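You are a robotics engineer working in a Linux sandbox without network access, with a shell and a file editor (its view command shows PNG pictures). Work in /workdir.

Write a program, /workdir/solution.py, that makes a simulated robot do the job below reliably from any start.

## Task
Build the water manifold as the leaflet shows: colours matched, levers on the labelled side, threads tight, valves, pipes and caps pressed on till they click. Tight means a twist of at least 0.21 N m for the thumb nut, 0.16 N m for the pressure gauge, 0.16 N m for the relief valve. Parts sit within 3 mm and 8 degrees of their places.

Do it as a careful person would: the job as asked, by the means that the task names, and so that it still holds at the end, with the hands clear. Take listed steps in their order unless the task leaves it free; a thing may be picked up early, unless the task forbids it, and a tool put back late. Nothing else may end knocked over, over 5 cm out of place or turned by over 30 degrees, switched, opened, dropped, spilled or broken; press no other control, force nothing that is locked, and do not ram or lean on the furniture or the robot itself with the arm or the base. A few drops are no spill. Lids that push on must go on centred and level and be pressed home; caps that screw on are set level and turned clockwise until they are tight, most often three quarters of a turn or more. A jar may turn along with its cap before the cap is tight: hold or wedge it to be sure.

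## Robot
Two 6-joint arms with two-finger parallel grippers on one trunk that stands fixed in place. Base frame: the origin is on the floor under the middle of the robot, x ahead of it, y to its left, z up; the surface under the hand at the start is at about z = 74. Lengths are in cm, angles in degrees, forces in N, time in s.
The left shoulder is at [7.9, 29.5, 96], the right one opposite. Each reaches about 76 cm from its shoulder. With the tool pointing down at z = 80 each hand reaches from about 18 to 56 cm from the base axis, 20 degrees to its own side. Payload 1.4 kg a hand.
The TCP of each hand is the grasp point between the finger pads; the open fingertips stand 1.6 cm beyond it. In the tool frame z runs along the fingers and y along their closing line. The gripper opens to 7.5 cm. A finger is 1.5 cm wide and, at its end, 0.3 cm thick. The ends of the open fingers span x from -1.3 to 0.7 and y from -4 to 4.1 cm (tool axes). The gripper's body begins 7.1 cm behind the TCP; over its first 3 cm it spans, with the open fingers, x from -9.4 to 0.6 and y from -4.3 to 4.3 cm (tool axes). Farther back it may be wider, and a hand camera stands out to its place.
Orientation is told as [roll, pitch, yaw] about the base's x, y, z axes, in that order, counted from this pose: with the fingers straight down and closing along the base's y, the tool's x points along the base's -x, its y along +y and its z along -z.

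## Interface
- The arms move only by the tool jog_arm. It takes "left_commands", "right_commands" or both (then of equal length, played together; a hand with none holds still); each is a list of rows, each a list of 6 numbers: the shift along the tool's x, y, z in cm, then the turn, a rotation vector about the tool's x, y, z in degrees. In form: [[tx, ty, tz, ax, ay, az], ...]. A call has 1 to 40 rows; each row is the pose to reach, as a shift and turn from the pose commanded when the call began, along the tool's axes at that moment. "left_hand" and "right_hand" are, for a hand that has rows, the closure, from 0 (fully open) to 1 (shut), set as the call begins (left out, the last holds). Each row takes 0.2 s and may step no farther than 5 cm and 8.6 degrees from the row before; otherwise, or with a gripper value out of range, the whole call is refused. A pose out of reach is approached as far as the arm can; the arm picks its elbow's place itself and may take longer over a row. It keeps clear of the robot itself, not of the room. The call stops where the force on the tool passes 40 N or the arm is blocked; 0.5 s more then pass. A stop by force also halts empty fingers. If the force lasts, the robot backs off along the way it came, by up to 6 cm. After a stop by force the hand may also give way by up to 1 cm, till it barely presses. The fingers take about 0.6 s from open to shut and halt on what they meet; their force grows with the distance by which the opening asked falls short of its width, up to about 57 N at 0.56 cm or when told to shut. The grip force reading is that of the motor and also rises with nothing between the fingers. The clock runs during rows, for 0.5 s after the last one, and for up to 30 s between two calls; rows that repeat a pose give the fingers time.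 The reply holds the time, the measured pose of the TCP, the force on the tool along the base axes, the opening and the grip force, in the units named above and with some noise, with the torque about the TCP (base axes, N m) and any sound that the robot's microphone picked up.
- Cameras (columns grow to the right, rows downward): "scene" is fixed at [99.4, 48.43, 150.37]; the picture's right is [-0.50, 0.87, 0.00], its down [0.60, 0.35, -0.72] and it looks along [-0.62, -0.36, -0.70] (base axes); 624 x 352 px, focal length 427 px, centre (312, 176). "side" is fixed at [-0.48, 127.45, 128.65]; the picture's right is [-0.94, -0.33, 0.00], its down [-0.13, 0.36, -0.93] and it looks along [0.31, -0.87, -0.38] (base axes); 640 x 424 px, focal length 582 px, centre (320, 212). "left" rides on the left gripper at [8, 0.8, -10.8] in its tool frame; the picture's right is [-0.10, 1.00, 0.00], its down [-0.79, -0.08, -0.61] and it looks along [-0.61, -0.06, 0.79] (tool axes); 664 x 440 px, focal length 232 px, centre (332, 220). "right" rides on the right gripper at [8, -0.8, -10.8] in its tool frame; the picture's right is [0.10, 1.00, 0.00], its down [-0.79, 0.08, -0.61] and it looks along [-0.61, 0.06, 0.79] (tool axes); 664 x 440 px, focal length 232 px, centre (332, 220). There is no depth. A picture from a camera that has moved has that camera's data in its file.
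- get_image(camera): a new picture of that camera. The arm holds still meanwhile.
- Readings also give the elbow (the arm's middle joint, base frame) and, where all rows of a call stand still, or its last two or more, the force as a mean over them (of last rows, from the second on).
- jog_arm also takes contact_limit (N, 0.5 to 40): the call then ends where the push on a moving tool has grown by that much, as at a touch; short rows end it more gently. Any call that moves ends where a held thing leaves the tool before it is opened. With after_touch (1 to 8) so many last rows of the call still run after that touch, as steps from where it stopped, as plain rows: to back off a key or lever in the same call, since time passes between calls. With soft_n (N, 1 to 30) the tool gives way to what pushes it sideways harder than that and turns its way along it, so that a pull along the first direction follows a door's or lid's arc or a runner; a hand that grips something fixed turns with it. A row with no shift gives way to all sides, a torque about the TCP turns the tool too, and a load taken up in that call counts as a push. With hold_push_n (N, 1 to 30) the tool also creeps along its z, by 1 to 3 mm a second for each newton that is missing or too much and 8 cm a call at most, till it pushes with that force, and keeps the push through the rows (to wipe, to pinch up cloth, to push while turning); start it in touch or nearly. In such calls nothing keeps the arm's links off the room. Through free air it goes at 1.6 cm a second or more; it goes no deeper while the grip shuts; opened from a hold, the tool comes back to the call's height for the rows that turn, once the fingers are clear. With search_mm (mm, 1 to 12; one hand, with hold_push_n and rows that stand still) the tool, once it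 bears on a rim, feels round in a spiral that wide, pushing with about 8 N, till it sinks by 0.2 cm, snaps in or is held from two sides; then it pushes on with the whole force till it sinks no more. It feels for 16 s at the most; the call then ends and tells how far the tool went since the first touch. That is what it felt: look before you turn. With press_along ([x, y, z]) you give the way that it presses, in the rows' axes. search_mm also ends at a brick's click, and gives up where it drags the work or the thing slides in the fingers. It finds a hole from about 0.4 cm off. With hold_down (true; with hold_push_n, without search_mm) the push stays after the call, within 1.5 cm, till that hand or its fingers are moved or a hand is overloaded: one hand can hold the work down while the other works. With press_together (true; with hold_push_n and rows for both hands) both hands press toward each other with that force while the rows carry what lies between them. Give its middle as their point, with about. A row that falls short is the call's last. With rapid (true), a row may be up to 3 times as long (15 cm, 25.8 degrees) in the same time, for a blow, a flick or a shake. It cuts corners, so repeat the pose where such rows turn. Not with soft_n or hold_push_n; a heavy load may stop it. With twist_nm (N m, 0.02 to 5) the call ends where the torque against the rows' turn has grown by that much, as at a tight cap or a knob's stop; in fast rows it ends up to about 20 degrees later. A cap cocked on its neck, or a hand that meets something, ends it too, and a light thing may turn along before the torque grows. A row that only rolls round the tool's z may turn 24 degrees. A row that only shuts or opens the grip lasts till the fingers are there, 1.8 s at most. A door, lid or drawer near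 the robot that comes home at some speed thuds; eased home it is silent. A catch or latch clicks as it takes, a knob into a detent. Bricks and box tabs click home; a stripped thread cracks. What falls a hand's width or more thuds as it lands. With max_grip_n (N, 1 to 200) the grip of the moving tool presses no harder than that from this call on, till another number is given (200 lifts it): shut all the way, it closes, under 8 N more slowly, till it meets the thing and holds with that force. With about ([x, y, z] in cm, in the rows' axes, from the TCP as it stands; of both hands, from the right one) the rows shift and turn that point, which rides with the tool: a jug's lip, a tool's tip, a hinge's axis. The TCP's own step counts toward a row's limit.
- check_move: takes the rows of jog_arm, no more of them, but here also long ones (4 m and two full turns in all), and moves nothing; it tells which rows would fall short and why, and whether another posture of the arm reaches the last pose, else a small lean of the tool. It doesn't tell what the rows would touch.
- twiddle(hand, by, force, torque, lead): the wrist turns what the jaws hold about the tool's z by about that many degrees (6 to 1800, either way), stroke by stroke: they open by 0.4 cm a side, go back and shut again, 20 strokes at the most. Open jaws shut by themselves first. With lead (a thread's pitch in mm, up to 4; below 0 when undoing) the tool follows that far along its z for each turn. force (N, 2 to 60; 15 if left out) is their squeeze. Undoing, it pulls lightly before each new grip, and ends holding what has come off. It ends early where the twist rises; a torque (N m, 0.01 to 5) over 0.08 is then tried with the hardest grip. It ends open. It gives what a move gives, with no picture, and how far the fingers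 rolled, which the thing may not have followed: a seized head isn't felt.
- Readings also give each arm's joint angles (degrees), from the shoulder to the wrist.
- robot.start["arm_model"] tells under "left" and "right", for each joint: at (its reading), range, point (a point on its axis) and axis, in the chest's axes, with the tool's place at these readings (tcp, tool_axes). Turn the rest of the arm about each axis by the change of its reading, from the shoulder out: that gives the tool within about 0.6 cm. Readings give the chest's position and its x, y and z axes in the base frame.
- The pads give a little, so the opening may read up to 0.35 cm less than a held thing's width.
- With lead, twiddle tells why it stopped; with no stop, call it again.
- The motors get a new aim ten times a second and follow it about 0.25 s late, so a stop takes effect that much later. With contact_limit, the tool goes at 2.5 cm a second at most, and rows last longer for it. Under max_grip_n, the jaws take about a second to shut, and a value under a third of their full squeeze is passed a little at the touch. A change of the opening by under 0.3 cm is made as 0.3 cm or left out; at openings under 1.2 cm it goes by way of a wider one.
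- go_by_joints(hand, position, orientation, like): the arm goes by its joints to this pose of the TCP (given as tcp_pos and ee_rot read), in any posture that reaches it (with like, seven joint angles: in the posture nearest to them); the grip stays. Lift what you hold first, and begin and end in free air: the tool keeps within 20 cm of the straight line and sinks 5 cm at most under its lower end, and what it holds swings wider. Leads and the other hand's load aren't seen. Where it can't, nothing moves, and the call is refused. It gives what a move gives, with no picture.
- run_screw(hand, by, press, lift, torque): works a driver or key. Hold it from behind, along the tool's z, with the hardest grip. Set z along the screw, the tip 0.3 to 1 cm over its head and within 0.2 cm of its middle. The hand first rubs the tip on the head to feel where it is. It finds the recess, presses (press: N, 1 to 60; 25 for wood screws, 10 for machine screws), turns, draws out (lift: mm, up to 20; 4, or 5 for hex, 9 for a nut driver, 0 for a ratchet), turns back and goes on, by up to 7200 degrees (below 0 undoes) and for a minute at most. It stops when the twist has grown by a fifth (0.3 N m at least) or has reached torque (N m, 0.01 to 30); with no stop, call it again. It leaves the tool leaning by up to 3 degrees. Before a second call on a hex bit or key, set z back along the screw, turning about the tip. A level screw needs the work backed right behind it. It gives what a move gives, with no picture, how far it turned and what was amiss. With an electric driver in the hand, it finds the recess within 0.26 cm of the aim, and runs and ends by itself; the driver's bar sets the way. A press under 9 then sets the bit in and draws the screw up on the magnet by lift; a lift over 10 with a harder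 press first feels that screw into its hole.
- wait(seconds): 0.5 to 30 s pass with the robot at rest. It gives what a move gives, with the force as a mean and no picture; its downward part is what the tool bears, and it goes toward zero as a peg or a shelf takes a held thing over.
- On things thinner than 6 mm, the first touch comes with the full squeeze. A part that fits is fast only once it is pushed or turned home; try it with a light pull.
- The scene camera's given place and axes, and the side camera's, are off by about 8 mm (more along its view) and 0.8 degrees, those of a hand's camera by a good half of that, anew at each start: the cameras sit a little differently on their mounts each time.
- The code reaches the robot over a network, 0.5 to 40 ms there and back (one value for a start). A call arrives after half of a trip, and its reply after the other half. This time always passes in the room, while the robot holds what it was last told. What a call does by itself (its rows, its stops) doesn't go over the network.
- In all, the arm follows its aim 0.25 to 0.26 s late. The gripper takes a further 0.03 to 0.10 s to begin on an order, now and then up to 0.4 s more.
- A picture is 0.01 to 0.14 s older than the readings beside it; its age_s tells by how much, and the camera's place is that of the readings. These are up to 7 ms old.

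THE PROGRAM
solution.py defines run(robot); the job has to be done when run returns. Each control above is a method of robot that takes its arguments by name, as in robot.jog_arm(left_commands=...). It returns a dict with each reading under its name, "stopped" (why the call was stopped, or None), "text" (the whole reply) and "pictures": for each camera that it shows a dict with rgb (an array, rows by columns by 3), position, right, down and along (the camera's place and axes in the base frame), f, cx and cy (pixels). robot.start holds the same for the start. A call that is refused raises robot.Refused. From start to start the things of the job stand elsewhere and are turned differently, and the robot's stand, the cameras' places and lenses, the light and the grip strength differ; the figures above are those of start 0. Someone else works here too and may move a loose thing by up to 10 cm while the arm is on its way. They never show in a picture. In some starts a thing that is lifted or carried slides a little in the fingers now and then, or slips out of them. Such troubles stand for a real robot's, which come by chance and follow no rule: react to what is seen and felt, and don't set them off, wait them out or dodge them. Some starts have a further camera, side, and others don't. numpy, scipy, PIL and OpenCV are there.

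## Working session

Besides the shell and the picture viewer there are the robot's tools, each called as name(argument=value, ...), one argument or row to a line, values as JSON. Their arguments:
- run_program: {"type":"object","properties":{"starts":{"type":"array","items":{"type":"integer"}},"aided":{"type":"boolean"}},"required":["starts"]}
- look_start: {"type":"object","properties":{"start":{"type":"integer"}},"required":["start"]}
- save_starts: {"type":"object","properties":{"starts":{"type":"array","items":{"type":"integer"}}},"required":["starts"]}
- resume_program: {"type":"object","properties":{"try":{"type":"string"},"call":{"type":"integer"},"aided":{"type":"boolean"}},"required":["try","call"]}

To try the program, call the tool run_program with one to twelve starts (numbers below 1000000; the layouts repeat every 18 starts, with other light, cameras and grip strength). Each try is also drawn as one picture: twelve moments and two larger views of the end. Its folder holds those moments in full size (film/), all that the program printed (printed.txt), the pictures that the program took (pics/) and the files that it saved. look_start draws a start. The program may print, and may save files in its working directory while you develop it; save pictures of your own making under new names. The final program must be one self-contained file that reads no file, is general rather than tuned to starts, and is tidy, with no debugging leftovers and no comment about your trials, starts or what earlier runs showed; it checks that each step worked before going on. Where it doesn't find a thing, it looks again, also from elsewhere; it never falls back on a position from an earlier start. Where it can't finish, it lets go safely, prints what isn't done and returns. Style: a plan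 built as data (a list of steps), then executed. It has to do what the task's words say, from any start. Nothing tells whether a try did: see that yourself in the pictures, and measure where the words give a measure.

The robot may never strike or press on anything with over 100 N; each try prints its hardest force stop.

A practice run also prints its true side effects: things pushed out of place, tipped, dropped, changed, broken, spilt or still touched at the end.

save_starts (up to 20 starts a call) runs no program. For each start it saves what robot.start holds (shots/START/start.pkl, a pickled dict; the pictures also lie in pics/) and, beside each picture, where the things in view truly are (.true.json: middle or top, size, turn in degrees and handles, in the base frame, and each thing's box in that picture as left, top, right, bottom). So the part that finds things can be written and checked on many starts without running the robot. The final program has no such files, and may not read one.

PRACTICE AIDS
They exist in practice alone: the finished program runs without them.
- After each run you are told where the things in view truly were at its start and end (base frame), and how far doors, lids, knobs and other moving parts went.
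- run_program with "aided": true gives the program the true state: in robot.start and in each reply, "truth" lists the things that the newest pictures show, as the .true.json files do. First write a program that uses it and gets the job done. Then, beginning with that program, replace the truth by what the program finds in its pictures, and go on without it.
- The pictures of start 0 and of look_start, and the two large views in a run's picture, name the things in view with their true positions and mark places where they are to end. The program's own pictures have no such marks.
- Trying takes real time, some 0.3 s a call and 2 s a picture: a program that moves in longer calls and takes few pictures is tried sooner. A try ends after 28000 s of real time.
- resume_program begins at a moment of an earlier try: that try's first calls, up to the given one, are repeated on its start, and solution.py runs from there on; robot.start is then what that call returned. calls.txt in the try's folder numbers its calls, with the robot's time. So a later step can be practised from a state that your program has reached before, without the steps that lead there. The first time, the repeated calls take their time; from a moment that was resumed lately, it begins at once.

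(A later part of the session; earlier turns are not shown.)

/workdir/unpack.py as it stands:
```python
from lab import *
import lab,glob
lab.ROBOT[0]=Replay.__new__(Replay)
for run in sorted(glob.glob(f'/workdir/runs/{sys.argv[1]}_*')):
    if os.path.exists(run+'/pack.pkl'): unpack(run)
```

run_program(
  starts=[116,119,105,106,107,108,109,111,115,117,110,112],
  aided=true,
)

```text
start 116: the program ran to its end; ended at 2644 s after 1926 calls; force stops 0; side effects: none; picture: runs/033_start116/film.png
truly, at the start (base frame, cm): mounting plate middle [40.5, -1.0, 76.7], turned -90.0 degrees; manifold bar middle [26.1, -1.9, 76.1], turned -87.0 degrees; spacer sleeve middle [29.9, 46.0, 75.1], turned 109.0 degrees; spacer sleeve middle [22.7, 29.4, 75.5], turned -40.0 degrees; thumb nut middle [24.8, 34.9, 75.2], turned 68.0 degrees; thumb nut middle [24.1, 47.9, 74.8], turned -158.0 degrees; blue lever valve middle [48.0, 32.2, 76.9], turned 100.0 degrees; blue pipe middle [43.5, -30.7, 77.8], turned -90.0 degrees; test cap middle [36.0, -25.1, 75.5], turned -90.0 degrees; red lever valve middle [39.6, 40.4, 75.4], turned 44.0 degrees; red pipe middle [28.9, -49.8, 74.9], turned -124.0 degrees; test cap middle [36.0, -30.7, 75.5], turned -90.0 degrees; white lever valve middle [42.5, 23.1, 76.9], turned -90.0 degrees; white pipe middle [54.6, -39.1, 74.9], turned -125.0 degrees; test cap middle [36.0, -36.3, 75.5], turned -90.0 degrees; green lever valve middle [39.6, 34.0, 75.4], turned 148.0 degrees
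truly, at the end (base frame, cm): mounting plate middle [40.5, -1.0, 76.7], turned -91.0 degrees; manifold bar middle [39.3, -1.0, 79.2], turned -91.0 degrees; spacer sleeve middle [40.3, -16.3, 76.0], turned -43.0 degrees; spacer sleeve middle [40.7, 14.2, 76.0], turned -13.0 degrees; thumb nut middle [40.7, 14.2, 78.3], turned 78.0 degrees; thumb nut middle [40.3, -16.2, 78.3], turned -52.0 degrees; blue lever valve middle [40.0, 5.8, 82.4], turned -91.0 degrees; blue pipe middle [40.6, 5.7, 86.9], turned -48.0 degrees; test cap middle [40.5, 5.7, 90.1], turned -63.0 degrees; red lever valve middle [39.9, 1.3, 82.4], turned -91.0 degrees; red pipe middle [40.5, 1.3, 86.9], turned -151.0 degrees; test cap middle [40.5, 1.3, 90.1], turned -49.0 degrees; white lever valve middle [39.9, -3.2, 82.4], turned -91.0 degrees; white pipe middle [40.4, -3.2, 86.9], turned -165.0 degrees; test cap middle [40.4, -3.2, 90.1], turned -32.0 degrees; green lever valve middle [39.8, -7.7, 82.4], turned -92.0 degrees
valve 2: the red lever valve slipped out of the left hand
valve 4: the green lever valve slipped out of the right hand
pipe 2: the red pipe slipped out of the right hand

start 119: the program ran to its end; ended at 2565 s after 1886 calls; force stops 0; side effects: none; picture: runs/033_start119/film.png
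truly, at the start (base frame, cm): mounting plate middle [50.5, 4.0, 76.7], turned -90.0 degrees; manifold bar middle [36.1, 3.4, 76.1], turned -91.0 degrees; spacer sleeve middle [36.3, 46.8, 75.5], turned 93.0 degrees; spacer sleeve middle [31.6, 52.1, 75.1], turned -19.0 degrees; thumb nut middle [34.3, 36.7, 75.2], turned -156.0 degrees; thumb nut middle [40.0, 53.2, 74.8], turned 59.0 degrees; blue lever valve middle [48.5, 45.7, 75.4], turned -112.0 degrees; blue pipe middle [61.5, -34.2, 74.9], turned 13.0 degrees; test cap middle [46.0, -20.1, 75.5], turned -90.0 degrees; red lever valve middle [62.0, 31.5, 75.0], turned -19.0 degrees; red pipe middle [40.0, -39.1, 75.3], turned -85.0 degrees; test cap middle [34.4, -28.9, 75.5], turned -4.0 degrees; white lever valve middle [52.5, 28.1, 76.9], turned -90.0 degrees; white pipe middle [53.5, -20.1, 77.8], turned -90.0 degrees; test cap middle [56.0, -36.0, 75.5], turned 128.0 degrees; green lever valve middle [56.7, 41.5, 75.5], turned -9.0 degrees
truly, at the end (base frame, cm): mounting plate middle [50.6, 4.0, 76.7], turned -89.0 degrees; manifold bar middle [49.4, 4.1, 79.2], turned -89.0 degrees; spacer sleeve middle [50.5, 19.3, 76.0], turned -10.0 degrees; spacer sleeve middle [50.8, -11.2, 76.0], turned -136.0 degrees; thumb nut middle [50.5, 19.2, 78.3], turned -82.0 degrees; thumb nut middle [50.8, -11.2, 78.3], turned 22.0 degrees; blue lever valve middle [49.9, 10.9, 82.4], turned -90.0 degrees; blue pipe middle [50.5, 10.9, 86.9], turned -82.0 degrees; test cap middle [50.5, 10.9, 90.1], turned -13.0 degrees; red lever valve middle [50.0, 6.4, 82.4], turned -89.0 degrees; red pipe middle [50.5, 6.4, 86.9], turned 78.0 degrees; test cap middle [50.5, 6.4, 90.1], turned 74.0 degrees; white lever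 valve middle [50.0, 1.9, 82.4], turned -90.0 degrees; white pipe middle [50.6, 1.9, 86.9], turned -88.0 degrees; test cap middle [50.6, 1.9, 90.1], turned 144.0 degrees; green lever valve middle [50.1, -2.6, 82.4], turned -90.0 degrees
valve 2: the red lever valve is not where it was

start 105: the program ran to its end; ended at 3601 s after 2394 calls; force stops 0; side effects: none; picture: runs/033_start105/film.png
truly, at the start (base frame, cm): mounting plate middle [45.5, -1.0, 76.7], turned -90.0 degrees; manifold bar middle [28.4, -1.8, 76.1], turned -82.0 degrees; spacer sleeve middle [28.3, 32.3, 75.5], turned -47.0 degrees; spacer sleeve middle [29.6, 25.1, 75.5], turned 94.0 degrees; thumb nut middle [29.2, 41.5, 75.2], turned 101.0 degrees; thumb nut middle [35.2, 45.5, 74.8], turned 128.0 degrees; blue lever valve middle [44.5, 34.8, 75.4], turned 129.0 degrees; blue pipe middle [55.8, -38.4, 74.9], turned -6.0 degrees; test cap middle [41.0, -25.1, 75.5], turned -90.0 degrees; red lever valve middle [56.8, 39.7, 75.0], turned -18.0 degrees; red pipe middle [36.5, -50.5, 74.9], turned 91.0 degrees; test cap middle [35.1, -30.0, 75.5], turned -7.0 degrees; white lever valve middle [58.8, 32.5, 75.0], turned -94.0 degrees; white pipe middle [48.5, -25.1, 77.8], turned -90.0 degrees; test cap middle [40.4, -40.8, 75.5], turned 92.0 degrees; green lever valve middle [44.4, 42.8, 76.9], turned 160.0 degrees
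truly, at the end (base frame, cm): mounting plate middle [45.6, -1.0, 76.7], turned -89.0 degrees; manifold bar middle [44.4, -1.1, 79.2], turned -90.0 degrees; spacer sleeve middle [45.7, -16.1, 76.0], turned 162.0 degrees; spacer sleeve middle [45.5, 14.2, 76.0], turned 125.0 degrees; thumb nut middle [45.4, 14.2, 78.3], turned 87.0 degrees; thumb nut middle [45.7, -16.2, 78.3], turned -160.0 degrees; blue lever valve middle [45.0, 5.7, 82.4], turned -91.0 degrees; blue pipe middle [45.6, 5.7, 86.9], turned -129.0 degrees; test cap middle [41.0, -25.2, 75.5], turned -90.0 degrees; red lever valve middle [45.0, 1.1, 82.4], turned -88.0 degrees; red pipe middle [27.3, -6.3, 77.4], turned 130.0 degrees; test cap middle [35.0, -30.1, 75.5], turned -7.0 degrees; white lever valve middle [45.0, -3.3, 82.4], turned -90.0 degrees; white pipe middle [45.6, -3.3, 86.9], turned -60.0 degrees; test cap middle [40.3, -40.9, 75.5], turned 92.0 degrees; green lever valve middle [45.1, -7.8, 82.4], turned -90.0 degrees
relief valve: the fingers do not get down to the relief valve
valve 2: the red lever valve slipped out of the left hand
pipe 1: the blue pipe slipped out of the right hand
pipe 2: the red pipe slipped out of the right hand
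pipe 2: no red pipe is to be seen
pipe 2: no red pipe is to be seen
pipe 2: no red pipe is to be seen
pipe 2: no red pipe is to be seen

start 106: the program ran to its end; ended at 3479 s after 2204 calls; force stops 0; side effects: none; picture: runs/033_start106/film.png
truly, at the start (base frame, cm): mounting plate middle [40.5, -1.0, 76.7], turned -90.0 degrees; manifold bar middle [22.9, 0.3, 76.1], turned -98.0 degrees; spacer sleeve middle [36.5, 40.6, 75.5], turned -102.0 degrees; spacer sleeve middle [35.6, 46.9, 75.1], turned -72.0 degrees; thumb nut middle [34.9, 33.6, 75.2], turned -71.0 degrees; thumb nut middle [24.6, 28.9, 75.2], turned 105.0 degrees; blue lever valve middle [45.0, 36.1, 75.6], turned 179.0 degrees; blue pipe middle [43.5, -30.7, 77.8], turned -90.0 degrees; test cap middle [36.0, -25.1, 75.5], turned -90.0 degrees; red lever valve middle [43.5, 42.9, 76.9], turned 160.0 degrees; red pipe middle [30.8, -41.0, 75.3], turned 29.0 degrees; test cap middle [24.7, -24.9, 75.5], turned -115.0 degrees; white lever valve middle [42.5, 23.1, 76.9], turned -90.0 degrees; white pipe middle [43.5, -25.1, 77.8], turned -90.0 degrees; test cap middle [36.0, -36.3, 75.5], turned -90.0 degrees; green lever valve middle [51.1, 35.1, 75.0], turned 168.0 degrees
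truly, at the end (base frame, cm): mounting plate middle [40.5, -1.0, 76.7], turned -90.0 degrees; manifold bar middle [39.4, -0.9, 80.5], turned -89.0 degrees; spacer sleeve middle [40.6, 14.2, 76.0], turned -145.0 degrees; spacer sleeve middle [40.5, -16.3, 76.0], turned 152.0 degrees; thumb nut middle [34.9, 33.6, 75.2], turned -71.0 degrees; thumb nut middle [24.6, 28.9, 75.2], turned 105.0 degrees; blue lever valve middle [45.0, 36.1, 75.6], turned 179.0 degrees; blue pipe middle [43.5, -30.7, 77.8], turned -90.0 degrees; test cap middle [36.0, -25.1, 75.5], turned -90.0 degrees; red lever valve middle [43.5, 42.9, 76.9], turned 160.0 degrees; red pipe middle [30.8, -41.0, 75.3], turned 29.0 degrees; test cap middle [24.7, -24.9, 75.5], turned -115.0 degrees; white lever valve middle [42.5, 23.1, 76.9], turned -90.0 degrees; white pipe middle [43.5, -25.1, 77.8], turned -90.0 degrees; test cap middle [36.0, -36.3, 75.5], turned -90.0 degrees; green lever valve middle [51.1, 35.1, 75.0], turned 168.0 degrees
bar: the manifold bar is not on its place
bar: no manifold bar is to be seen
bar: no manifold bar is to be seen
bar: no manifold bar is to be seen
bar: no manifold bar is to be seen
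bar: no manifold bar is to be seen
bar: no manifold bar is to be seen
bar: no manifold bar is to be seen
bar: no manifold bar is to be seen
bar: no manifold bar is to be seen
bar: no manifold bar is to be seen
bar: no manifold bar is to be seen

start 107: the program ran to its end; ended at 2720 s after 1960 calls; force stops 0; side effects: none; picture: runs/033_start107/film.png
truly, at the start (base frame, cm): mounting plate middle [40.5, -1.0, 76.7], turned -90.0 degrees; manifold bar middle [24.7, -1.6, 76.1], turned -93.0 degrees; spacer sleeve middle [21.7, 40.3, 75.5], turned 38.0 degrees; spacer sleeve middle [31.3, 31.6, 75.5], turned 34.0 degrees; thumb nut middle [30.0, 40.5, 75.2], turned 174.0 degrees; thumb nut middle [23.7, 27.6, 75.2], turned -150.0 degrees; blue lever valve middle [45.4, 31.4, 75.4], turned -171.0 degrees; blue pipe middle [43.5, -30.7, 77.8], turned -90.0 degrees; test cap middle [36.0, -25.1, 75.5], turned -90.0 degrees; red lever valve middle [51.5, 38.6, 75.0], turned 3.0 degrees; red pipe middle [27.8, -49.1, 74.9], turned -117.0 degrees; test cap middle [29.1, -33.2, 75.5], turned 26.0 degrees; white lever valve middle [54.9, 26.2, 75.0], turned -8.0 degrees; white pipe middle [43.5, -25.1, 77.8], turned -90.0 degrees; test cap middle [36.0, -36.3, 75.5], turned -90.0 degrees; green lever valve middle [38.6, 34.6, 75.4], turned -117.0 degrees
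truly, at the end (base frame, cm): mounting plate middle [40.7, -1.0, 76.7], turned -89.0 degrees; manifold bar middle [39.4, -1.1, 79.2], turned -89.0 degrees; spacer sleeve middle [41.0, -16.1, 76.0], turned -6.0 degrees; spacer sleeve middle [40.5, 14.2, 76.0], turned 5.0 degrees; thumb nut middle [40.4, 14.2, 78.3], turned 162.0 degrees; thumb nut middle [40.9, -16.2, 78.3], turned 156.0 degrees; blue lever valve middle [39.9, 5.6, 82.4], turned -89.0 degrees; blue pipe middle [40.5, 5.7, 86.9], turned -44.0 degrees; test cap middle [40.5, 5.7, 90.1], turned -59.0 degrees; red lever valve middle [40.0, 1.1, 82.4], turned -89.0 degrees; red pipe middle [40.5, 1.2, 86.9], turned 67.0 degrees; test cap middle [40.5, 1.1, 90.1], turned 121.0 degrees; white lever valve middle [40.1, -3.4, 82.4], turned -89.0 degrees; white pipe middle [40.6, -3.4, 86.9], turned -75.0 degrees; test cap middle [40.6, -3.4, 90.1], turned -43.0 degrees; green lever valve middle [40.1, -7.9, 82.4], turned -91.0 degrees
thumb nut at the far end: the thumb nut is not where it was
valve 1: the fingers do not get down to the blue lever valve
valve 1: the fingers do not get down to the blue lever valve
valve 1: the blue lever valve looks different from near
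valve 4: the green lever valve is not where it was

start 108: the program ran to its end; ended at 2600 s after 1939 calls; force stops 0; side effects: none; picture: runs/033_start108/film.png
truly, at the start (base frame, cm): mounting plate middle [45.5, 4.0, 76.7], turned -90.0 degrees; manifold bar middle [28.7, 3.0, 76.1], turned -82.0 degrees; spacer sleeve middle [34.3, 53.0, 75.1], turned -124.0 degrees; spacer sleeve middle [39.8, 52.7, 75.1], turned 149.0 degrees; thumb nut middle [31.5, 46.4, 75.2], turned -84.0 degrees; thumb nut middle [29.4, 37.6, 75.2], turned 178.0 degrees; blue lever valve middle [56.5, 39.4, 75.0], turned -8.0 degrees; blue pipe middle [48.5, -25.7, 77.8], turned -90.0 degrees; test cap middle [41.0, -20.1, 75.5], turned -90.0 degrees; red lever valve middle [42.7, 43.4, 75.4], turned 85.0 degrees; red pipe middle [45.2, -47.8, 74.9], turned -139.0 degrees; test cap middle [41.0, -25.7, 75.5], turned -90.0 degrees; white lever valve middle [47.4, 28.1, 76.9], turned -90.0 degrees; white pipe middle [48.5, -20.1, 77.8], turned -90.0 degrees; test cap middle [41.0, -31.3, 75.5], turned -90.0 degrees; green lever valve middle [44.7, 38.4, 75.4], turned -9.0 degrees
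truly, at the end (base frame, cm): mounting plate middle [45.5, 4.0, 76.7], turned -90.0 degrees; manifold bar middle [44.3, 4.1, 79.2], turned -90.0 degrees; spacer sleeve middle [45.4, -11.2, 76.0], turned 150.0 degrees; spacer sleeve middle [45.7, 19.2, 76.0], turned 92.0 degrees; thumb nut middle [45.4, -11.2, 78.3], turned 174.0 degrees; thumb nut middle [45.7, 19.2, 78.3], turned -109.0 degrees; blue lever valve middle [45.0, 10.8, 82.4], turned -91.0 degrees; blue pipe middle [45.5, 10.8, 86.9], turned -92.0 degrees; test cap middle [45.5, 10.8, 90.1], turned -13.0 degrees; red lever valve middle [44.9, 6.3, 82.4], turned -89.0 degrees; red pipe middle [45.5, 6.3, 86.9], turned -89.0 degrees; test cap middle [45.5, 6.3, 90.1], turned -24.0 degrees; white lever valve middle [44.9, 1.8, 82.4], turned -88.0 degrees; white pipe middle [45.4, 1.8, 86.9], turned -70.0 degrees; test cap middle [45.4, 1.8, 90.1], turned -40.0 degrees; green lever valve middle [44.9, -2.6, 82.4], turned -92.0 degrees
pipe 1: the blue pipe is not home yet

start 109: the program ran to its end; ended at 2761 s after 2028 calls; force stops 0; side effects: none; picture: runs/033_start109/film.png
truly, at the start (base frame, cm): mounting plate middle [35.5, -1.0, 76.7], turned -90.0 degrees; manifold bar middle [19.0, -1.6, 76.1], turned -90.0 degrees; spacer sleeve middle [18.2, 46.2, 75.1], turned 6.0 degrees; spacer sleeve middle [19.4, 41.5, 75.5], turned 74.0 degrees; thumb nut middle [31.3, 40.3, 75.2], turned 115.0 degrees; thumb nut middle [27.3, 32.7, 75.2], turned -155.0 degrees; blue lever valve middle [37.5, 28.7, 76.9], turned -90.0 degrees; blue pipe middle [38.5, -30.7, 77.8], turned -90.0 degrees; test cap middle [31.0, -25.1, 75.5], turned -90.0 degrees; red lever valve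 middle [36.1, 35.5, 75.4], turned -89.0 degrees; red pipe middle [35.5, -49.4, 74.9], turned -87.0 degrees; test cap middle [26.4, -40.9, 75.5], turned 89.0 degrees; white lever valve middle [37.5, 23.1, 76.9], turned -90.0 degrees; white pipe middle [38.5, -25.1, 77.8], turned -90.0 degrees; test cap middle [31.0, -36.3, 75.5], turned -90.0 degrees; green lever valve middle [49.3, 37.7, 75.0], turned 16.0 degrees
truly, at the end (base frame, cm): mounting plate middle [35.7, -1.0, 76.7], turned -89.0 degrees; manifold bar middle [34.4, -1.0, 79.2], turned -89.0 degrees; spacer sleeve middle [36.0, -16.2, 76.0], turned 103.0 degrees; spacer sleeve middle [35.4, 14.2, 76.0], turned 20.0 degrees; thumb nut middle [36.1, -16.2, 78.3], turned -11.0 degrees; thumb nut middle [35.3, 14.2, 78.3], turned -80.0 degrees; blue lever valve middle [34.9, 5.8, 82.4], turned -89.0 degrees; blue pipe middle [35.5, 5.8, 86.9], turned -3.0 degrees; test cap middle [35.5, 5.8, 90.1], turned -71.0 degrees; red lever valve middle [35.0, 1.3, 82.4], turned -88.0 degrees; red pipe middle [35.6, 1.3, 86.9], turned -132.0 degrees; test cap middle [35.7, -3.2, 90.1], turned -159.0 degrees; white lever valve middle [35.1, -3.2, 82.4], turned -88.0 degrees; white pipe middle [35.7, -3.2, 86.9], turned -54.0 degrees; test cap middle [35.6, 1.3, 90.1], turned -7.0 degrees; green lever valve middle [35.2, -7.7, 82.4], turned -88.0 degrees
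thumb nut at the inlet end: the thumb nut is not home yet
relief valve: the relief valve slipped out of the right hand
valve 2: the red lever valve slipped out of the left hand
valve 4: the green lever valve slipped out of the left hand
pipe 4: the green pipe slipped out of the right hand

start 111: the program ran to its end; ended at 2330 s after 1743 calls; force stops 0; side effects: none; picture: runs/033_start111/film.png
truly, at the start (base frame, cm): mounting plate middle [35.5, -6.0, 76.7], turned -90.0 degrees; manifold bar middle [19.6, -5.0, 76.1], turned -90.0 degrees; spacer sleeve middle [24.5, 43.0, 75.1], turned -113.0 degrees; spacer sleeve middle [26.1, 25.8, 75.5], turned 10.0 degrees; thumb nut middle [28.0, 34.1, 75.2], turned -22.0 degrees; thumb nut middle [29.0, 20.5, 75.2], turned -90.0 degrees; blue lever valve middle [46.8, 27.7, 75.0], turned 95.0 degrees; blue pipe middle [38.5, -35.7, 77.8], turned -90.0 degrees; test cap middle [26.7, -44.8, 75.5], turned -115.0 degrees; red lever valve middle [37.5, 34.9, 76.9], turned -90.0 degrees; red pipe middle [22.8, -54.2, 74.9], turned -87.0 degrees; test cap middle [31.0, -35.7, 75.5], turned -90.0 degrees; white lever valve middle [37.5, 18.1, 76.9], turned -90.0 degrees; white pipe middle [38.5, -30.1, 77.8], turned -90.0 degrees; test cap middle [31.6, -45.1, 75.5], turned 19.0 degrees; green lever valve middle [39.0, 30.3, 76.9], turned -71.0 degrees
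truly, at the end (base frame, cm): mounting plate middle [35.5, -6.1, 76.7], turned -89.0 degrees; manifold bar middle [34.3, -6.2, 79.2], turned -89.0 degrees; spacer sleeve middle [35.7, -21.3, 76.0], turned 98.0 degrees; spacer sleeve middle [35.4, 9.1, 76.0], turned 38.0 degrees; thumb nut middle [35.7, -21.3, 78.3], turned 160.0 degrees; thumb nut middle [35.3, 9.1, 78.3], turned -113.0 degrees; blue lever valve middle [34.8, 0.6, 82.4], turned -88.0 degrees; blue pipe middle [35.3, 0.5, 86.9], turned -14.0 degrees; test cap middle [35.5, -8.4, 90.1], turned -24.0 degrees; red lever valve middle [34.9, -3.9, 82.4], turned -89.0 degrees; red pipe middle [35.4, -3.9, 86.9], turned -133.0 degrees; test cap middle [35.3, 0.5, 90.1], turned -12.0 degrees; white lever valve middle [34.9, -8.4, 82.4], turned -90.0 degrees; white pipe middle [35.5, -8.4, 86.9], turned -89.0 degrees; test cap middle [35.4, -3.9, 90.1], turned 95.0 degrees; green lever valve middle [35.0, -12.9, 82.4], turned -88.0 degrees

start 115: the program ran to its end; ended at 2616 s after 1903 calls; force stops 0; side effects: none; picture: runs/033_start115/film.png
truly, at the start (base frame, cm): mounting plate middle [50.5, 14.0, 76.7], turned -90.0 degrees; manifold bar middle [33.7, 15.5, 76.1], turned -86.0 degrees; spacer sleeve middle [37.6, 50.8, 75.5], turned -40.0 degrees; spacer sleeve middle [34.4, 45.9, 75.5], turned -159.0 degrees; thumb nut middle [44.7, 56.0, 75.2], turned 164.0 degrees; thumb nut middle [44.0, 47.5, 75.2], turned -125.0 degrees; blue lever valve middle [52.5, 43.7, 76.9], turned -90.0 degrees; blue pipe middle [53.5, -15.7, 77.8], turned -90.0 degrees; test cap middle [46.0, -10.1, 75.5], turned -90.0 degrees; red lever valve middle [55.5, 55.7, 75.4],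 turned 139.0 degrees; red pipe middle [58.9, -36.3, 74.9], turned 169.0 degrees; test cap middle [37.2, -8.2, 75.5], turned -6.0 degrees; white lever valve middle [63.5, 43.0, 75.0], turned 117.0 degrees; white pipe middle [53.5, -10.1, 77.8], turned -90.0 degrees; test cap middle [46.0, -21.3, 75.5], turned -90.0 degrees; green lever valve middle [61.6, 54.1, 75.0], turned 89.0 degrees
truly, at the end (base frame, cm): mounting plate middle [50.4, 13.9, 76.7], turned -90.0 degrees; manifold bar middle [49.2, 14.1, 79.2], turned -90.0 degrees; spacer sleeve middle [50.4, -1.3, 76.0], turned -39.0 degrees; spacer sleeve middle [50.6, 29.2, 76.0], turned 149.0 degrees; thumb nut middle [50.4, -1.3, 78.3], turned 49.0 degrees; thumb nut middle [50.5, 29.1, 78.3], turned -33.0 degrees; blue lever valve middle [49.8, 20.8, 82.4], turned -89.0 degrees; blue pipe middle [50.4, 20.8, 86.9], turned -38.0 degrees; test cap middle [50.4, 20.8, 90.1], turned -17.0 degrees; red lever valve middle [49.8, 16.3, 82.4], turned -89.0 degrees; red pipe middle [50.4, 16.3, 86.9], turned -10.0 degrees; test cap middle [50.4, 16.3, 90.1], turned 68.0 degrees; white lever valve middle [49.8, 11.8, 82.4], turned -90.0 degrees; white pipe middle [50.3, 11.8, 86.9], turned -32.0 degrees; test cap middle [50.3, 11.8, 90.1], turned -17.0 degrees; green lever valve middle [49.8, 7.3, 82.4], turned -89.0 degrees
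thumb nut at the inlet end: the thumb nut is not where it was

start 117: the program ran to its end; ended at 2407 s after 1721 calls; force stops 0; side effects: none; picture: runs/033_start117/film.png
truly, at the start (base frame, cm): mounting plate middle [35.5, -6.0, 76.7], turned -90.0 degrees; manifold bar middle [19.6, -6.5, 76.1], turned -88.0 degrees; spacer sleeve middle [19.2, 29.8, 75.5], turned 138.0 degrees; spacer sleeve middle [21.5, 20.5, 75.5], turned -90.0 degrees; thumb nut middle [26.8, 34.5, 75.2], turned 131.0 degrees; thumb nut middle [26.9, 27.6, 75.2], turned 153.0 degrees; blue lever valve middle [40.2, 37.3, 76.9], turned 115.0 degrees; blue pipe middle [38.5, -35.7, 77.8], turned -90.0 degrees; test cap middle [31.0, -30.1, 75.5], turned -90.0 degrees; red lever valve middle [46.1, 30.4, 75.0], turned -174.0 degrees; red pipe middle [33.3, -47.0, 75.3], turned -114.0 degrees; test cap middle [47.5, -44.2, 75.1], turned 162.0 degrees; white lever valve middle [37.5, 18.1, 76.9], turned -90.0 degrees; white pipe middle [38.5, -30.1, 77.8], turned -90.0 degrees; test cap middle [31.0, -41.3, 75.5], turned -90.0 degrees; green lever valve middle [32.6, 29.1, 75.4], turned 105.0 degrees
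truly, at the end (base frame, cm): mounting plate middle [35.5, -6.0, 76.7], turned -90.0 degrees; manifold bar middle [34.3, -6.1, 79.2], turned -90.0 degrees; spacer sleeve middle [35.6, -21.2, 76.0], turned 121.0 degrees; spacer sleeve middle [35.6, 9.2, 76.0], turned -77.0 degrees; thumb nut middle [35.5, -21.2, 78.3], turned -63.0 degrees; thumb nut middle [35.5, 9.2, 78.3], turned 151.0 degrees; blue lever valve middle [34.9, 0.7, 82.4], turned -90.0 degrees; blue pipe middle [35.5, 0.7, 86.9], turned -29.0 degrees; test cap middle [35.5, 0.7, 90.1], turned -62.0 degrees; red lever valve middle [34.9, -3.8, 82.4], turned -91.0 degrees; red pipe middle [35.5, -3.8, 86.9], turned 15.0 degrees; test cap middle [35.4, -8.3, 90.1], turned -140.0 degrees; white lever valve middle [34.9, -8.3, 82.4], turned -90.0 degrees; white pipe middle [35.4, -8.3, 86.9], turned -53.0 degrees; test cap middle [35.5, -3.8, 90.1], turned -17.0 degrees; green lever valve middle [34.9, -12.8, 82.4], turned -92.0 degrees

start 110: the program ran to its end; ended at 2401 s after 1739 calls; force stops 0; side effects: none; picture: runs/033_start110/film.png
truly, at the start (base frame, cm): mounting plate middle [45.5, 9.0, 76.7], turned -90.0 degrees; manifold bar middle [28.1, 7.8, 76.1], turned -96.0 degrees; spacer sleeve middle [30.0, 39.3, 75.5], turned -118.0 degrees; spacer sleeve middle [36.3, 43.0, 75.5], turned -61.0 degrees; thumb nut middle [39.5, 55.4, 74.8], turned -109.0 degrees; thumb nut middle [39.0, 35.5, 75.2], turned -90.0 degrees; blue lever valve middle [43.3, 49.5, 75.4], turned 137.0 degrees; blue pipe middle [48.5, -20.7, 77.8], turned -90.0 degrees; test cap middle [41.0, -15.1, 75.5], turned -90.0 degrees; red lever valve middle [51.2, 45.1, 75.4], turned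 -177.0 degrees; red pipe middle [35.5, -34.2, 75.3], turned -87.0 degrees; test cap middle [35.4, -29.9, 75.5], turned -6.0 degrees; white lever valve middle [59.7, 39.4, 75.0], turned -125.0 degrees; white pipe middle [48.5, -15.1, 77.8], turned -90.0 degrees; test cap middle [43.9, -29.6, 75.5], turned 58.0 degrees; green lever valve middle [43.0, 43.2, 75.4], turned -80.0 degrees
truly, at the end (base frame, cm): mounting plate middle [45.5, 9.0, 76.7], turned -90.0 degrees; manifold bar middle [28.0, 7.8, 76.1], turned -96.0 degrees; spacer sleeve middle [30.2, 39.8, 75.5], turned -118.0 degrees; spacer sleeve middle [36.5, 43.5, 75.5], turned -60.0 degrees; thumb nut middle [39.5, 56.0, 74.8], turned -112.0 degrees; thumb nut middle [35.8, 33.1, 75.2], turned -39.0 degrees; blue lever valve middle [42.6, -3.6, 77.4], turned -93.0 degrees; blue pipe middle [47.7, 4.6, 78.3], turned -76.0 degrees; test cap middle [41.0, -15.1, 75.5], turned -90.0 degrees; red lever valve middle [47.4, 0.7, 77.4], turned -94.0 degrees; red pipe middle [48.1, -3.2, 78.3], turned -137.0 degrees; test cap middle [35.4, -29.9, 75.5], turned -6.0 degrees; white lever valve middle [36.0, 8.5, 76.5], turned 28.0 degrees; white pipe middle [48.5, -15.1, 77.8], turned -90.0 degrees; test cap middle [43.9, -29.6, 75.5], turned 58.0 degrees; green lever valve middle [43.2, 43.6, 75.5], turned -79.0 degrees

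start 112: the program ran to its end; ended at 2401 s after 1677 calls; force stops 0; side effects: none; picture: runs/033_start112/film.png
truly, at the start (base frame, cm): mounting plate middle [35.5, -1.0, 76.7], turned -90.0 degrees; manifold bar middle [18.4, -1.0, 76.1], turned -91.0 degrees; spacer sleeve middle [20.2, 26.5, 75.5], turned -2.0 degrees; spacer sleeve middle [23.8, 33.7, 75.5], turned 100.0 degrees; thumb nut middle [29.0, 46.8, 74.8], turned -33.0 degrees; thumb nut middle [31.5, 34.2, 75.2], turned 156.0 degrees; blue lever valve middle [49.8, 32.4, 75.0], turned 39.0 degrees; blue pipe middle [38.5, -30.7, 77.8], turned -90.0 degrees; test cap middle [31.0, -25.1, 75.5], turned -90.0 degrees; red lever valve middle [46.5, 42.4, 75.0], turned -7.0 degrees; red pipe middle [28.3, -52.0, 74.9], turned 96.0 degrees; test cap middle [31.0, -30.7, 75.5], turned -90.0 degrees; white lever valve middle [46.5, 23.8, 75.0], turned -160.0 degrees; white pipe middle [38.5, -25.1, 77.8], turned -90.0 degrees; test cap middle [18.0, -40.0, 75.5], turned 147.0 degrees; green lever valve middle [40.3, 31.4, 75.4], turned -138.0 degrees
truly, at the end (base frame, cm): mounting plate middle [35.5, -1.0, 76.7], turned -90.0 degrees; manifold bar middle [18.4, -1.0, 76.1], turned -91.0 degrees; spacer sleeve middle [37.7, -5.1, 76.0], turned -145.0 degrees; spacer sleeve middle [23.7, 33.6, 75.5], turned 99.0 degrees; thumb nut middle [29.0, 46.8, 74.8], turned -33.0 degrees; thumb nut middle [31.4, 34.1, 75.2], turned 156.0 degrees; blue lever valve middle [49.8, 32.4, 75.0], turned 39.0 degrees; blue pipe middle [38.5, -30.7, 77.8], turned -90.0 degrees; test cap middle [24.5, -9.4, 75.1], turned 55.0 degrees; red lever valve middle [46.5, 42.4, 75.0],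 turned -7.0 degrees; red pipe middle [28.3, -52.0, 74.9], turned 96.0 degrees; test cap middle [31.0, -30.7, 75.5], turned -90.0 degrees; white lever valve middle [32.8, -13.2, 77.4], turned -96.0 degrees; white pipe middle [26.5, -18.5, 74.9], turned -128.0 degrees; test cap middle [18.0, -40.0, 75.5], turned 147.0 degrees; green lever valve middle [37.3, -9.3, 77.4], turned -97.0 degrees
```

```bash
cd /workdir; : > drops.txt; ./py unpack.py 033 >/dev/null; grep -n "TROUBLE" runs/033_start106/dbg.txt | head -3; W=190 ./lg 033_start106 175 260 "cat"
```

```text
134:[266] TROUBLE bar the manifold bar is not on its place 
139:[403] TROUBLE bar no manifold bar is to be seen 
144:[583] TROUBLE bar no manifold bar is to be seen 
[175] track spacer sleeve 0.96 0.99 139 [-0.03 -0.09 0. -0.01 -0.02 0.03]
[175] track spacer sleeve 0.96 0.99 139 [-0.03 -0.08 0. -0.01 -0.02 0.03]
[177] down [0.04 0.06 -0.08 0.01 -0.07 0.03] open 4.78 F[3. 0. -1.]
[178] shut 2.05 2.17 [-0.21 -0.13 -0.08 0.1 -0.13 0.08]
[182] held 32 0.86 [0.12 0.08 -0.11 -0.06 -0.01 -0. ] | other 30 [0.12 -0.7 -0.03 -0.14 -0.01 0.11] 2.05
[185] held 37 1.0 [0.1 -0.12 -0.1 -0. -0. 0. ] | other 37 [0.1 -0.35 -0.1 -0.02 -0.01 0.02] 2.05
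[185] mount 79 90 [0.09 -0.07 -0.1 -0.07 0.04 -0.04]
[189] held 33 0.89 [0.03 -0.02 -0.02 -0.01 0. 0.01] | other 14 [0.02 20.66 -0.01 0.22 -0. -0.36] 2.05
[189] mount 90 105 [0.23 -0.01 -0.12 -0.1 0.04 -0. ]
[192] step [0. 0.] [-0.1 -0.03 -0.06 -0.01 -0.11 5.36] push -0.26 F[-3. 6. 0.] T(0.0 -15.4 6.2 t0 y152)
[193] step [0. 0.] [-0.14 -0.16 0.03 0.02 -0.08 5.18] push -0.14 F[0. -1. 0.] T(0.0 -15.4 6.0 t0 y152)
[194] step [0. 0.] [-0.06 -0.11 0.12 -0.03 -0.02 4.89] push 0.0 F[-1. 1. -1.] T(0.0 -15.3 5.6 t0 y152)
[195] step [0. 0.] [0.03 -0.06 0.03 -0.11 0.07 4.6 ] push 0.01 F[-4. 4. 0.] T(-0.1 -15.3 5.4 t0 y152)
[196] step [0. 0.] [-0.14 -0.16 0.1 -0.03 0.03 4.64] push 0.35 F[2. -2. 2.] T(-0.1 -15.3 5.4 t0 y152)
[197] step [0. 0.] [-0.06 -0.11 0.12 -0.03 0.03 4.56] push 0.57 F[-0. 1. 3.] T(-0.1 -15.3 5.4 t0 y152)
[198] step [0. 0.] [0.36 0.15 0.07 -0.07 0.12 3.68] push -0.18 F[-4. 6. 1.] T(-0.1 -15.2 4.5 t0 y152)
[199] sink [0.07 -0.13 0.21 0.05 0.04 3.04] push 0.16 F[1. -0. 1.] T(0.0 -15.3 3.8 t0 y152)
[200] sink [-0.02 -0.18 0.13 0.04 0.05 2.43] push 0.18 F[1. 0. 1.] T(0.0 -15.3 3.2 t0 y152)
[201] sink [0.15 -0.08 0.17 0.05 0.07 1.56] push -0.07 F[-1. 2. 1.] T(0.0 -15.3 2.3 t0 y152)
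[202] sink [0.15 -0.08 0.15 0.08 0.05 0.78] push 0.02 F[-0. -0. -0.] T(0.0 -15.3 1.5 t0 y152)
[203] sink [0.15 -0.08 0.13 0.1 0.04 0.1 ] push 0.12 F[-3. 2. 3.] T(0.0 -15.3 0.9 t1 y152)
[204] sink [0.15 -0.08 0.17 0.1 0.05 0.07] push 0.67 F[-2. 2. 4.] T(0.0 -15.3 0.9 t1 y152)
[204] is in? [0.15 -0.08 0.17 0.1 0.05 0.07]
[205] sink [0.06 -0.13 0.15 0.1 0.03 0.08] push 0.68 F[-1. 2. 4.] T(0.0 -15.3 0.9 t1 y152)
[210] inspect [38, 19, 12] 70 [-0.51 0.08 -0. 0.06 0.04 0.11] T(0.0 -15.3 0.9 t0 y152)
[210] checkpoint == bar sim 288.3
[210] carry manifold bar [24.37 -0.82 76.2 ] 1.0 l w5.97 -5>-5
[213] track manifold bar 0.51 0.75 548 [-0.3 -0.41 0.13 0.18 -0.03 -0.08]
[213] track manifold bar 0.51 0.75 549 [-0.29 -0.42 0.13 0.18 -0.03 -0.09]
[219] down [0.12 0.11 -0.19 -0.03 0.05 -0.08] open 7.5 F[1. -2. 0.]
[220] shut 5.94 5.97 [0.12 0.1 -0.08 -0.01 0.01 0.02]
[224] held 761 0.8 [-0.02 -0.54 0.12 -0.03 -0.01 -0.01] | other 760 [-0.02 -0.59 0.12 -0.03 -0.01 -0.01] 5.94
[227] held 724 0.76 [-0.01 -0.19 0.06 0.01 -0.01 -0. ] | other 713 [-0.01 -0.35 0.05 -0. -0.01 -0. ] 5.94
[227] mount 121 158 [0.04 0.04 -0.02 -0.13 0.07 0.1 ]
[234] held 728 0.77 [0.01 -0. -0. -0.01 0.01 0. ] | other 727 [0.02 -0.08 0. -0.01 0.01 0. ] 5.94
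[234] mount 117 156 [-0.04 -0.03 0.08 0.01 0.02 0.11]
[239] step [0. 0.] [0.14 0.43 -0.18 -0.16 0.19 2.85] push -0.61 F[-7. 5. -7.] T(-1.2 0.1 5.7 t1 y-90)
[240] step [0. 0.] [-0.14 0.03 -0.17 0.07 0.01 2.96] push 0.42 F[-3. 2. -4.] T(-1.1 -0.1 6.0 t1 y-90)
[241] step [0. 0.] [-0.22 -0.28 -0. 0.14 -0.07 2.81] push 0.57 F[-6. 6. -6.] T(-0.9 -0.2 5.8 t1 y-90)
[242] step [0. 0.] [-0.13 -0.28 0.08 0.12 -0.03 2.56] push 0.05 F[2. -0. -5.] T(-1.0 -0.1 5.5 t1 y-90)
[243] step [0. 0.] [-0.42 -0.39 0.07 0.1 -0.08 2.43] push 0.22 F[3. -3. -3.] T(-1.0 -0.1 5.3 t1 y-90)
[244] step [0. 0.] [-0.61 -0.59 0.07 0.09 -0.08 2.36] push 0.46 F[3. -3. -2.] T(-1.0 -0.1 5.2 t1 y-90)
[245] step [0. 0.] [-0.91 -0.31 0.1 -0.02 -0.2 2.23] push 0.57 F[8. -5. 0.] T(-1.1 -0.1 5.0 t1 y-90)
[246] step [0. 0.] [-1.21 -0.51 0.2 0.02 -0.1 2.18] push 0.65 F[6. -6. -2.] T(-1.1 -0.1 4.8 t1 y-90)
[247] step [0. 0.] [-1.21 -0.41 0.16 -0.01 -0.11 2.14] push 0.66 F[3. -3. -2.] T(-1.1 -0.1 4.8 t1 y-90)
[248] step [0. 0.] [-1.4 -0.62 0.19 -0. -0.12 2.11] push 0.67 F[3. -2. -2.] T(-1.1 -0.1 4.7 t1 y-90)
[249] step [-0.04 -0.02] [-1.91 -0.24 0.27 -0.06 -0.14 1.92] push 0.52 F[5. -3. -2.] T(-1.1 0.0 4.4 t2 y-89)
[250] step [0.02 -0.06] [-1.91 -0.24 0.24 -0.07 -0.13 1.92] push 0.7 F[1. -1. -3.] T(-1.1 0.0 4.4 t2 y-89)
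[251] step [0.08 -0.01] [-1.81 -0.23 0.28 -0.06 -0.1 1.93] push 0.7 F[-1. 0. -4.] T(-1.1 0.0 4.4 t2 y-89)
[252] step [0.07 0.07] [-1.82 -0.23 0.28 0.01 -0. 1.95] push 0.72 F[-1. 1. -3.] T(-1.1 0.0 4.4 t2 y-90)
[253] step [-0.01 0.11] [-2.01 -0.42 0.16 0.1 0.02 1.93] push 0.68 F[4. -3. -2.] T(-1.1 0.0 4.3 t2 y-90)
[254] step [-0.09 0.08] [-2.42 -0.14 0.15 -0. -0.04 1.79] push 0.57 F[5. -4. -2.] T(-1.1 0.0 4.1 t3 y-90)
[255] sink [-2.52 -0.04 0.14 -0.02 -0.09 1.73] push 0.74 F[1. 1. -2.] T(-1.1 0.0 4.0 t3 y-90)
[256] sink [-2.52 -0.04 0.15 -0.02 -0.09 1.73] push 0.8 F[2. 1. -3.] T(-1.1 0.0 4.0 t3 y-90)
[257] sink [-2.52 -0.04 0.15 -0.02 -0.09 1.74] push 0.81 F[2. 0. -3.] T(-1.1 0.0 4.0 t3 y-90)
[257] is in? [-2.52 -0.04 0.15 -0.02 -0.09 1.74]
[258] sink [-2.52 -0.04 0.18 -0. -0.11 1.7 ] push 1.06 F[3. -1. 0.] T(-1.1 0.0 4.0 t3 y-90)
```

```bash
cd /workdir; grep "TROUBLE" runs/033_start105/dbg.txt | cut -c1-150; n=$(grep "red pipe slipped" runs/033_start105/dbg.txt | head -1 | sed 's/^\[\([0-9]*\)\].*/\1/'); W=170 ./lg 033_start105 $((n-25)) 2400 "grep -v -E 'step|sink'" | head -70
```

```text
[780] TROUBLE relief valve the fingers do not get down to the relief valve 
[1074] TROUBLE valve 2 the red lever valve slipped out of the left hand 
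[1391] TROUBLE pipe 1 the blue pipe slipped out of the right hand 
[1528] TROUBLE pipe 2 the red pipe slipped out of the right hand 
[1668] TROUBLE pipe 2 no red pipe is to be seen 
[1848] TROUBLE pipe 2 no red pipe is to be seen 
[2028] TROUBLE pipe 2 no red pipe is to be seen 
[2302] TROUBLE pipe 2 no red pipe is to be seen 
[1505] inspect [73, 64, 33] 86 [0.1 -0. -0. -0. -0.01 0.03] T(0.0 6.7 9.4 t0 y-129)
[1505] checkpoint == pipe 2 sim 2185.9
[1505] carry red pipe [35.89 -50.11 75.11] 0.03 r w1.8 -2>-2 stop[29. -10.]
[1509] track red pipe 0.99 0.81 126 [0. 0.01 -0.14 0.2 -0.09 0.04]
[1509] track red pipe 0.99 0.81 127 [0.01 0.03 -0.13 0.21 -0.09 0.01]
[1509] rivals [-0.44 0.99 -0.35 -0.42] [0.99 0.01]
[1513] track red pipe 0.97 0.8 266 [-0. -0.01 -0.21 0.04 -0.02 -0.14]
[1513] track red pipe 0.97 0.8 267 [0. -0.01 -0.2 0.04 -0.02 -0.14]
[1522] down [0.04 -0.03 0.24 -0.05 0.07 -0.02] open 4.86 F[0. -0. -2.]
[1523] shut 2.12 1.8 [0.14 -0.03 0.22 -0.02 0.08 0.01]
[1527] held 166 0.88 [0.32 1.01 0.66 -0.01 0.07 -0.16] | other 166 [0.26 1.51 0.61 -0.01 0.07 -0.2 ] 2.12
[1528] !! right stopped in row 27 (right hand): the held thing left the tool [0. -0.3 2.4]
[1528] TROUBLE pipe 2 the red pipe slipped out of the right hand 
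[1530] checkpoint == pipe 2 sim 2220.3
[1548] survey 4 missing ['red pipe'] trays {1: array([0. , -4.75, 32. ]), -1: array([0. , -6. , -32.5])}
[1608] survey 18 missing ['red pipe'] trays {1: array([0. , -4.75, 32. ]), -1: array([0. , -6. , -32.5])}
[1668] survey 18 missing ['red pipe'] trays {1: array([0. , -4.75, 32. ]), -1: array([0. , -6. , -32.5])}
[1668] TROUBLE pipe 2 no red pipe is to be seen 
[1668] checkpoint == pipe 2 sim 2456.7
[1728] survey 18 missing ['red pipe'] trays {1: array([0. , -4.75, 32. ]), -1: array([0. , -6. , -32.5])}
[1788] survey 18 missing ['red pipe'] trays {1: array([0. , -4.75, 32. ]), -1: array([0. , -6. , -32.5])}
[1848] survey 18 missing ['red pipe'] trays {1: array([0. , -4.75, 32. ]), -1: array([0. , -6. , -32.5])}
[1848] TROUBLE pipe 2 no red pipe is to be seen 
[1848] checkpoint == pipe 2 sim 2751.5
[1908] survey 18 missing ['red pipe'] trays {1: array([0. , -4.75, 32. ]), -1: array([0. , -6. , -32.5])}
[1968] survey 18 missing ['red pipe'] trays {1: array([0. , -4.75, 32. ]), -1: array([0. , -6. , -32.5])}
[2028] survey 18 missing ['red pipe'] trays {1: array([0. , -4.75, 32. ]), -1: array([0. , -6. , -32.5])}
[2028] TROUBLE pipe 2 no red pipe is to be seen 
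[2028] checkpoint == pipe 3 sim 3055.1
[2028] carry white pipe [48.1 -25.02 78.08] 1.0 r w1.8 -20>-20
[2031] track white pipe 0.96 0.96 107 [-0.01 -0.02 -0. 0.08 0.15 -0.1 ]
[2031] track white pipe 0.96 0.96 107 [-0.01 -0.01 -0. 0.08 0.15 -0.1 ]
[2031] rivals [-0. -0. 0.96 -0. ] [0.96]
[2035] track white pipe 0.97 0.94 222 [0.05 0.02 -0. 0.03 0. -0.04]
[2035] track white pipe 0.97 0.94 222 [0.05 0.02 -0. 0.03 0. -0.04]
[2037] down [0.04 0.2 0.11 -0.01 -0.07 0.02] open 4.86 F[3. -1. 1.]
[2038] shut 1.73 1.8 [0.04 -0. -0.04 -0.05 -0.09 0.02]
[2042] held 97 0.96 [0.05 0.25 0.16 -0.09 -0.01 -0.06] | other 94 [0.03 0.24 0.24 -0.07 -0.02 -0.12] 1.73
[2045] held 78 0.78 [0.11 0.02 0.13 -0.01 -0.02 -0.02] | other 80 [0.09 -0.01 0.13 0. -0.01 -0.04] 1.73
[2045] mount 397 544 [-0.17 0.27 0.48 -0.06 0.02 0.15]
[2048] held 83 0.82 [0.04 0.08 0.14 0.02 -0. -0.02] | other 83 [0.02 0.35 0.2 -0. 0.01 0.05] 1.73
[2048] mount 422 582 [-0.19 0.28 0.57 -0.1 0.08 0.2 ]
[2052] step [0. 0.] [-0.09 -0.19 -0.06 0.12 0.08 2.38] push -0.18 F[1. 0. 1.] T(0.2 -2.0 11.7 t1 y-60)
[2053] step [0. 0.] [-0.13 -0.1 -0.06 0.01 0.07 1.96] push -0.3 F[7. 4. 2.] T(0.1 -2.1 11.1 t1 y-60)
[2054] step [0. 0.] [-0.33 0.24 0.03 -0.16 -0.03 1.52] push -0.13 F[1. 1. 1.] T(0.0 -2.2 10.7 t1 y-60)
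[2055] step [0. 0.] [-0.41 0.2 -0.02 -0.13 -0.06 1.5 ] push 0.15 F[-1. -0. 3.] T(0.0 -2.2 10.7 t1 y-60)
[2056] step [0. 0.] [-0.65 0.41 0.07 -0.06 -0.06 1.01] push -0.03 F[-1. -2. 0.] T(0.0 -2.2 10.3 t2 y-60)
[2057] sink [-0.63 0.19 0.09 -0.01 -0.09 0.28] push 0.06 F[-4. -2. 1.] T(0.1 -2.2 9.5 t1 y-60)
[2058] sink [-0.42 -0.02 0.39 0.01 -0.07 0.25] push 0.76 F[4. 3. 7.] T(0.1 -2.2 9.5 t1 y-60)
[2058] is in? [-0.42 -0.02 0.39 0.01 -0.07 0.25]
[2058] most push 42
[2059] press 6 [0.11 -0.61 0.55 0.08 -0.24 0.31] trim [0.31 -0.13 0.05] F[-3. -0. 6.] [-0.02 -0.13 -0.02] None T(0.0 -2.3 9.5 t0 y-59)
[2060] press 8 [0.2 -0.56 0.79 -0.05 -0.06 0.3 ] trim [0.3 0.05 -0.04] F[-4. -2. 6.] [0.08 -0.17 0.01] None T(0.0 -2.3 9.5 t0 y-59)
[2061] press 10 [0.3 -0.37 0.65 0.06 -0.21 0.33] trim [0.25 0.18 -0.23] F[3. 1. 11.] [0.02 -0.13 0.01] None T(0.0 -2.3 9.5 t0 y-59)
[2062] press 13 [0.12 -0.36 0.49 -0. -0.14 0.35] trim [0.16 0.2 -0.33] F[-2. -0. 13.] [0.07 -0.24 0.04] None T(0.0 -2.3 9.5 t1 y-60)
[2063] press 16 [-0.03 -0.09 0.39 0.02 -0.19 0.34] trim [0.17 0.21 -0.33] F[-1. -0. 15.] [0.06 -0.26 0.01] None T(0.1 -2.3 9.5 t1 y-60)
[2064] press 18 [0.15 -0.42 0.49 0.06 -0.24 0.36] trim [0.26 0.08 -0.28] F[0. -0. 19.] [0.07 -0.22 -0.04] None T(0.0 -2.3 9.5 t1 y-60)
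[2065] press 20 [-0.02 -0.28 0.56 -0.11 -0.19 0.35] trim [0.24 0.13 -0.29] F[-1. -1. 21.] [0.15 -0.36 0.04] None T(0.0 -2.3 9.5 t0 y-60)
[2066] press 23 [-0.09 0.03 0.39 -0.22 -0.38 0.21] trim [0.31 0.11 -0.33] F[-0. -0. 24.] [0.09 -0.36 0.03] None T(0.0 -2.3 9.5 t1 y-60)
[2067] press 26 [-0.21 0.08 0.46 -0.28 -0.44 0.04] trim [0.41 -0.06 -0.28] F[0. 0. 26.] [0.06 -0.46 0.01] None heard: snap T(0.0 -2.3 9.4 t0 y-60)
[2068] press 28 [-0.23 0.11 0.66 -0.42 -0.45 -0.31] trim [0.55 -0.23 -0.27] F[2. 2. 28.] [0.01 -0.38 -0.01] None T(0.0 -2.4 9.4 t0 y-60)
[2069] press 15 [0.71 -1.04 0.36 0.07 -0.27 0.21] trim [0.68 -0.39 -0.37] F[-0. 0. 18.] [-0.07 -0.25 -0.05] None T(0.0 -2.4 9.4 t0 y-60)
[2070] press 6 [0.38 -0.29 0.39 0.07 -0.31 0.2 ] trim [0.32 0.05 -0.3 ] F[4. 2. 9.] [-0.04 -0.11 -0.1 ] None T(0.0 -2.3 9.4 t0 y-60)
[2071] press 0 [0.35 -0.26 0.49 -0.03 -0.13 0.17] trim [0.18 0.04 -0.26] F[4. 3. 1.] [-0.03 0.03 -0.02] None T(0.0 -2.3 9.4 t0 y-60)
[2076] inspect [81, 84, 40] 92 [-0.04 0.18 -0. 0.01 -0.02 0.05] T(0.0 -2.3 9.4 t0 y-60)
[2076] checkpoint == pipe 4 sim 3101.5
[2076] carry green pipe [48.09 -36.01 77.92] 1.0 r w1.8 -20>-20
[2079] track green pipe 0.89 0.66 74 [0.1 0. 0. 0.01 -0.06 0.05]
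[2079] track green pipe 0.89 0.66 74 [0.1 0.01 0. 0.02 -0.06 0.04]
[2079] rivals [-0.06 -0.06 -0.07 0.9 ] [0.9]
```

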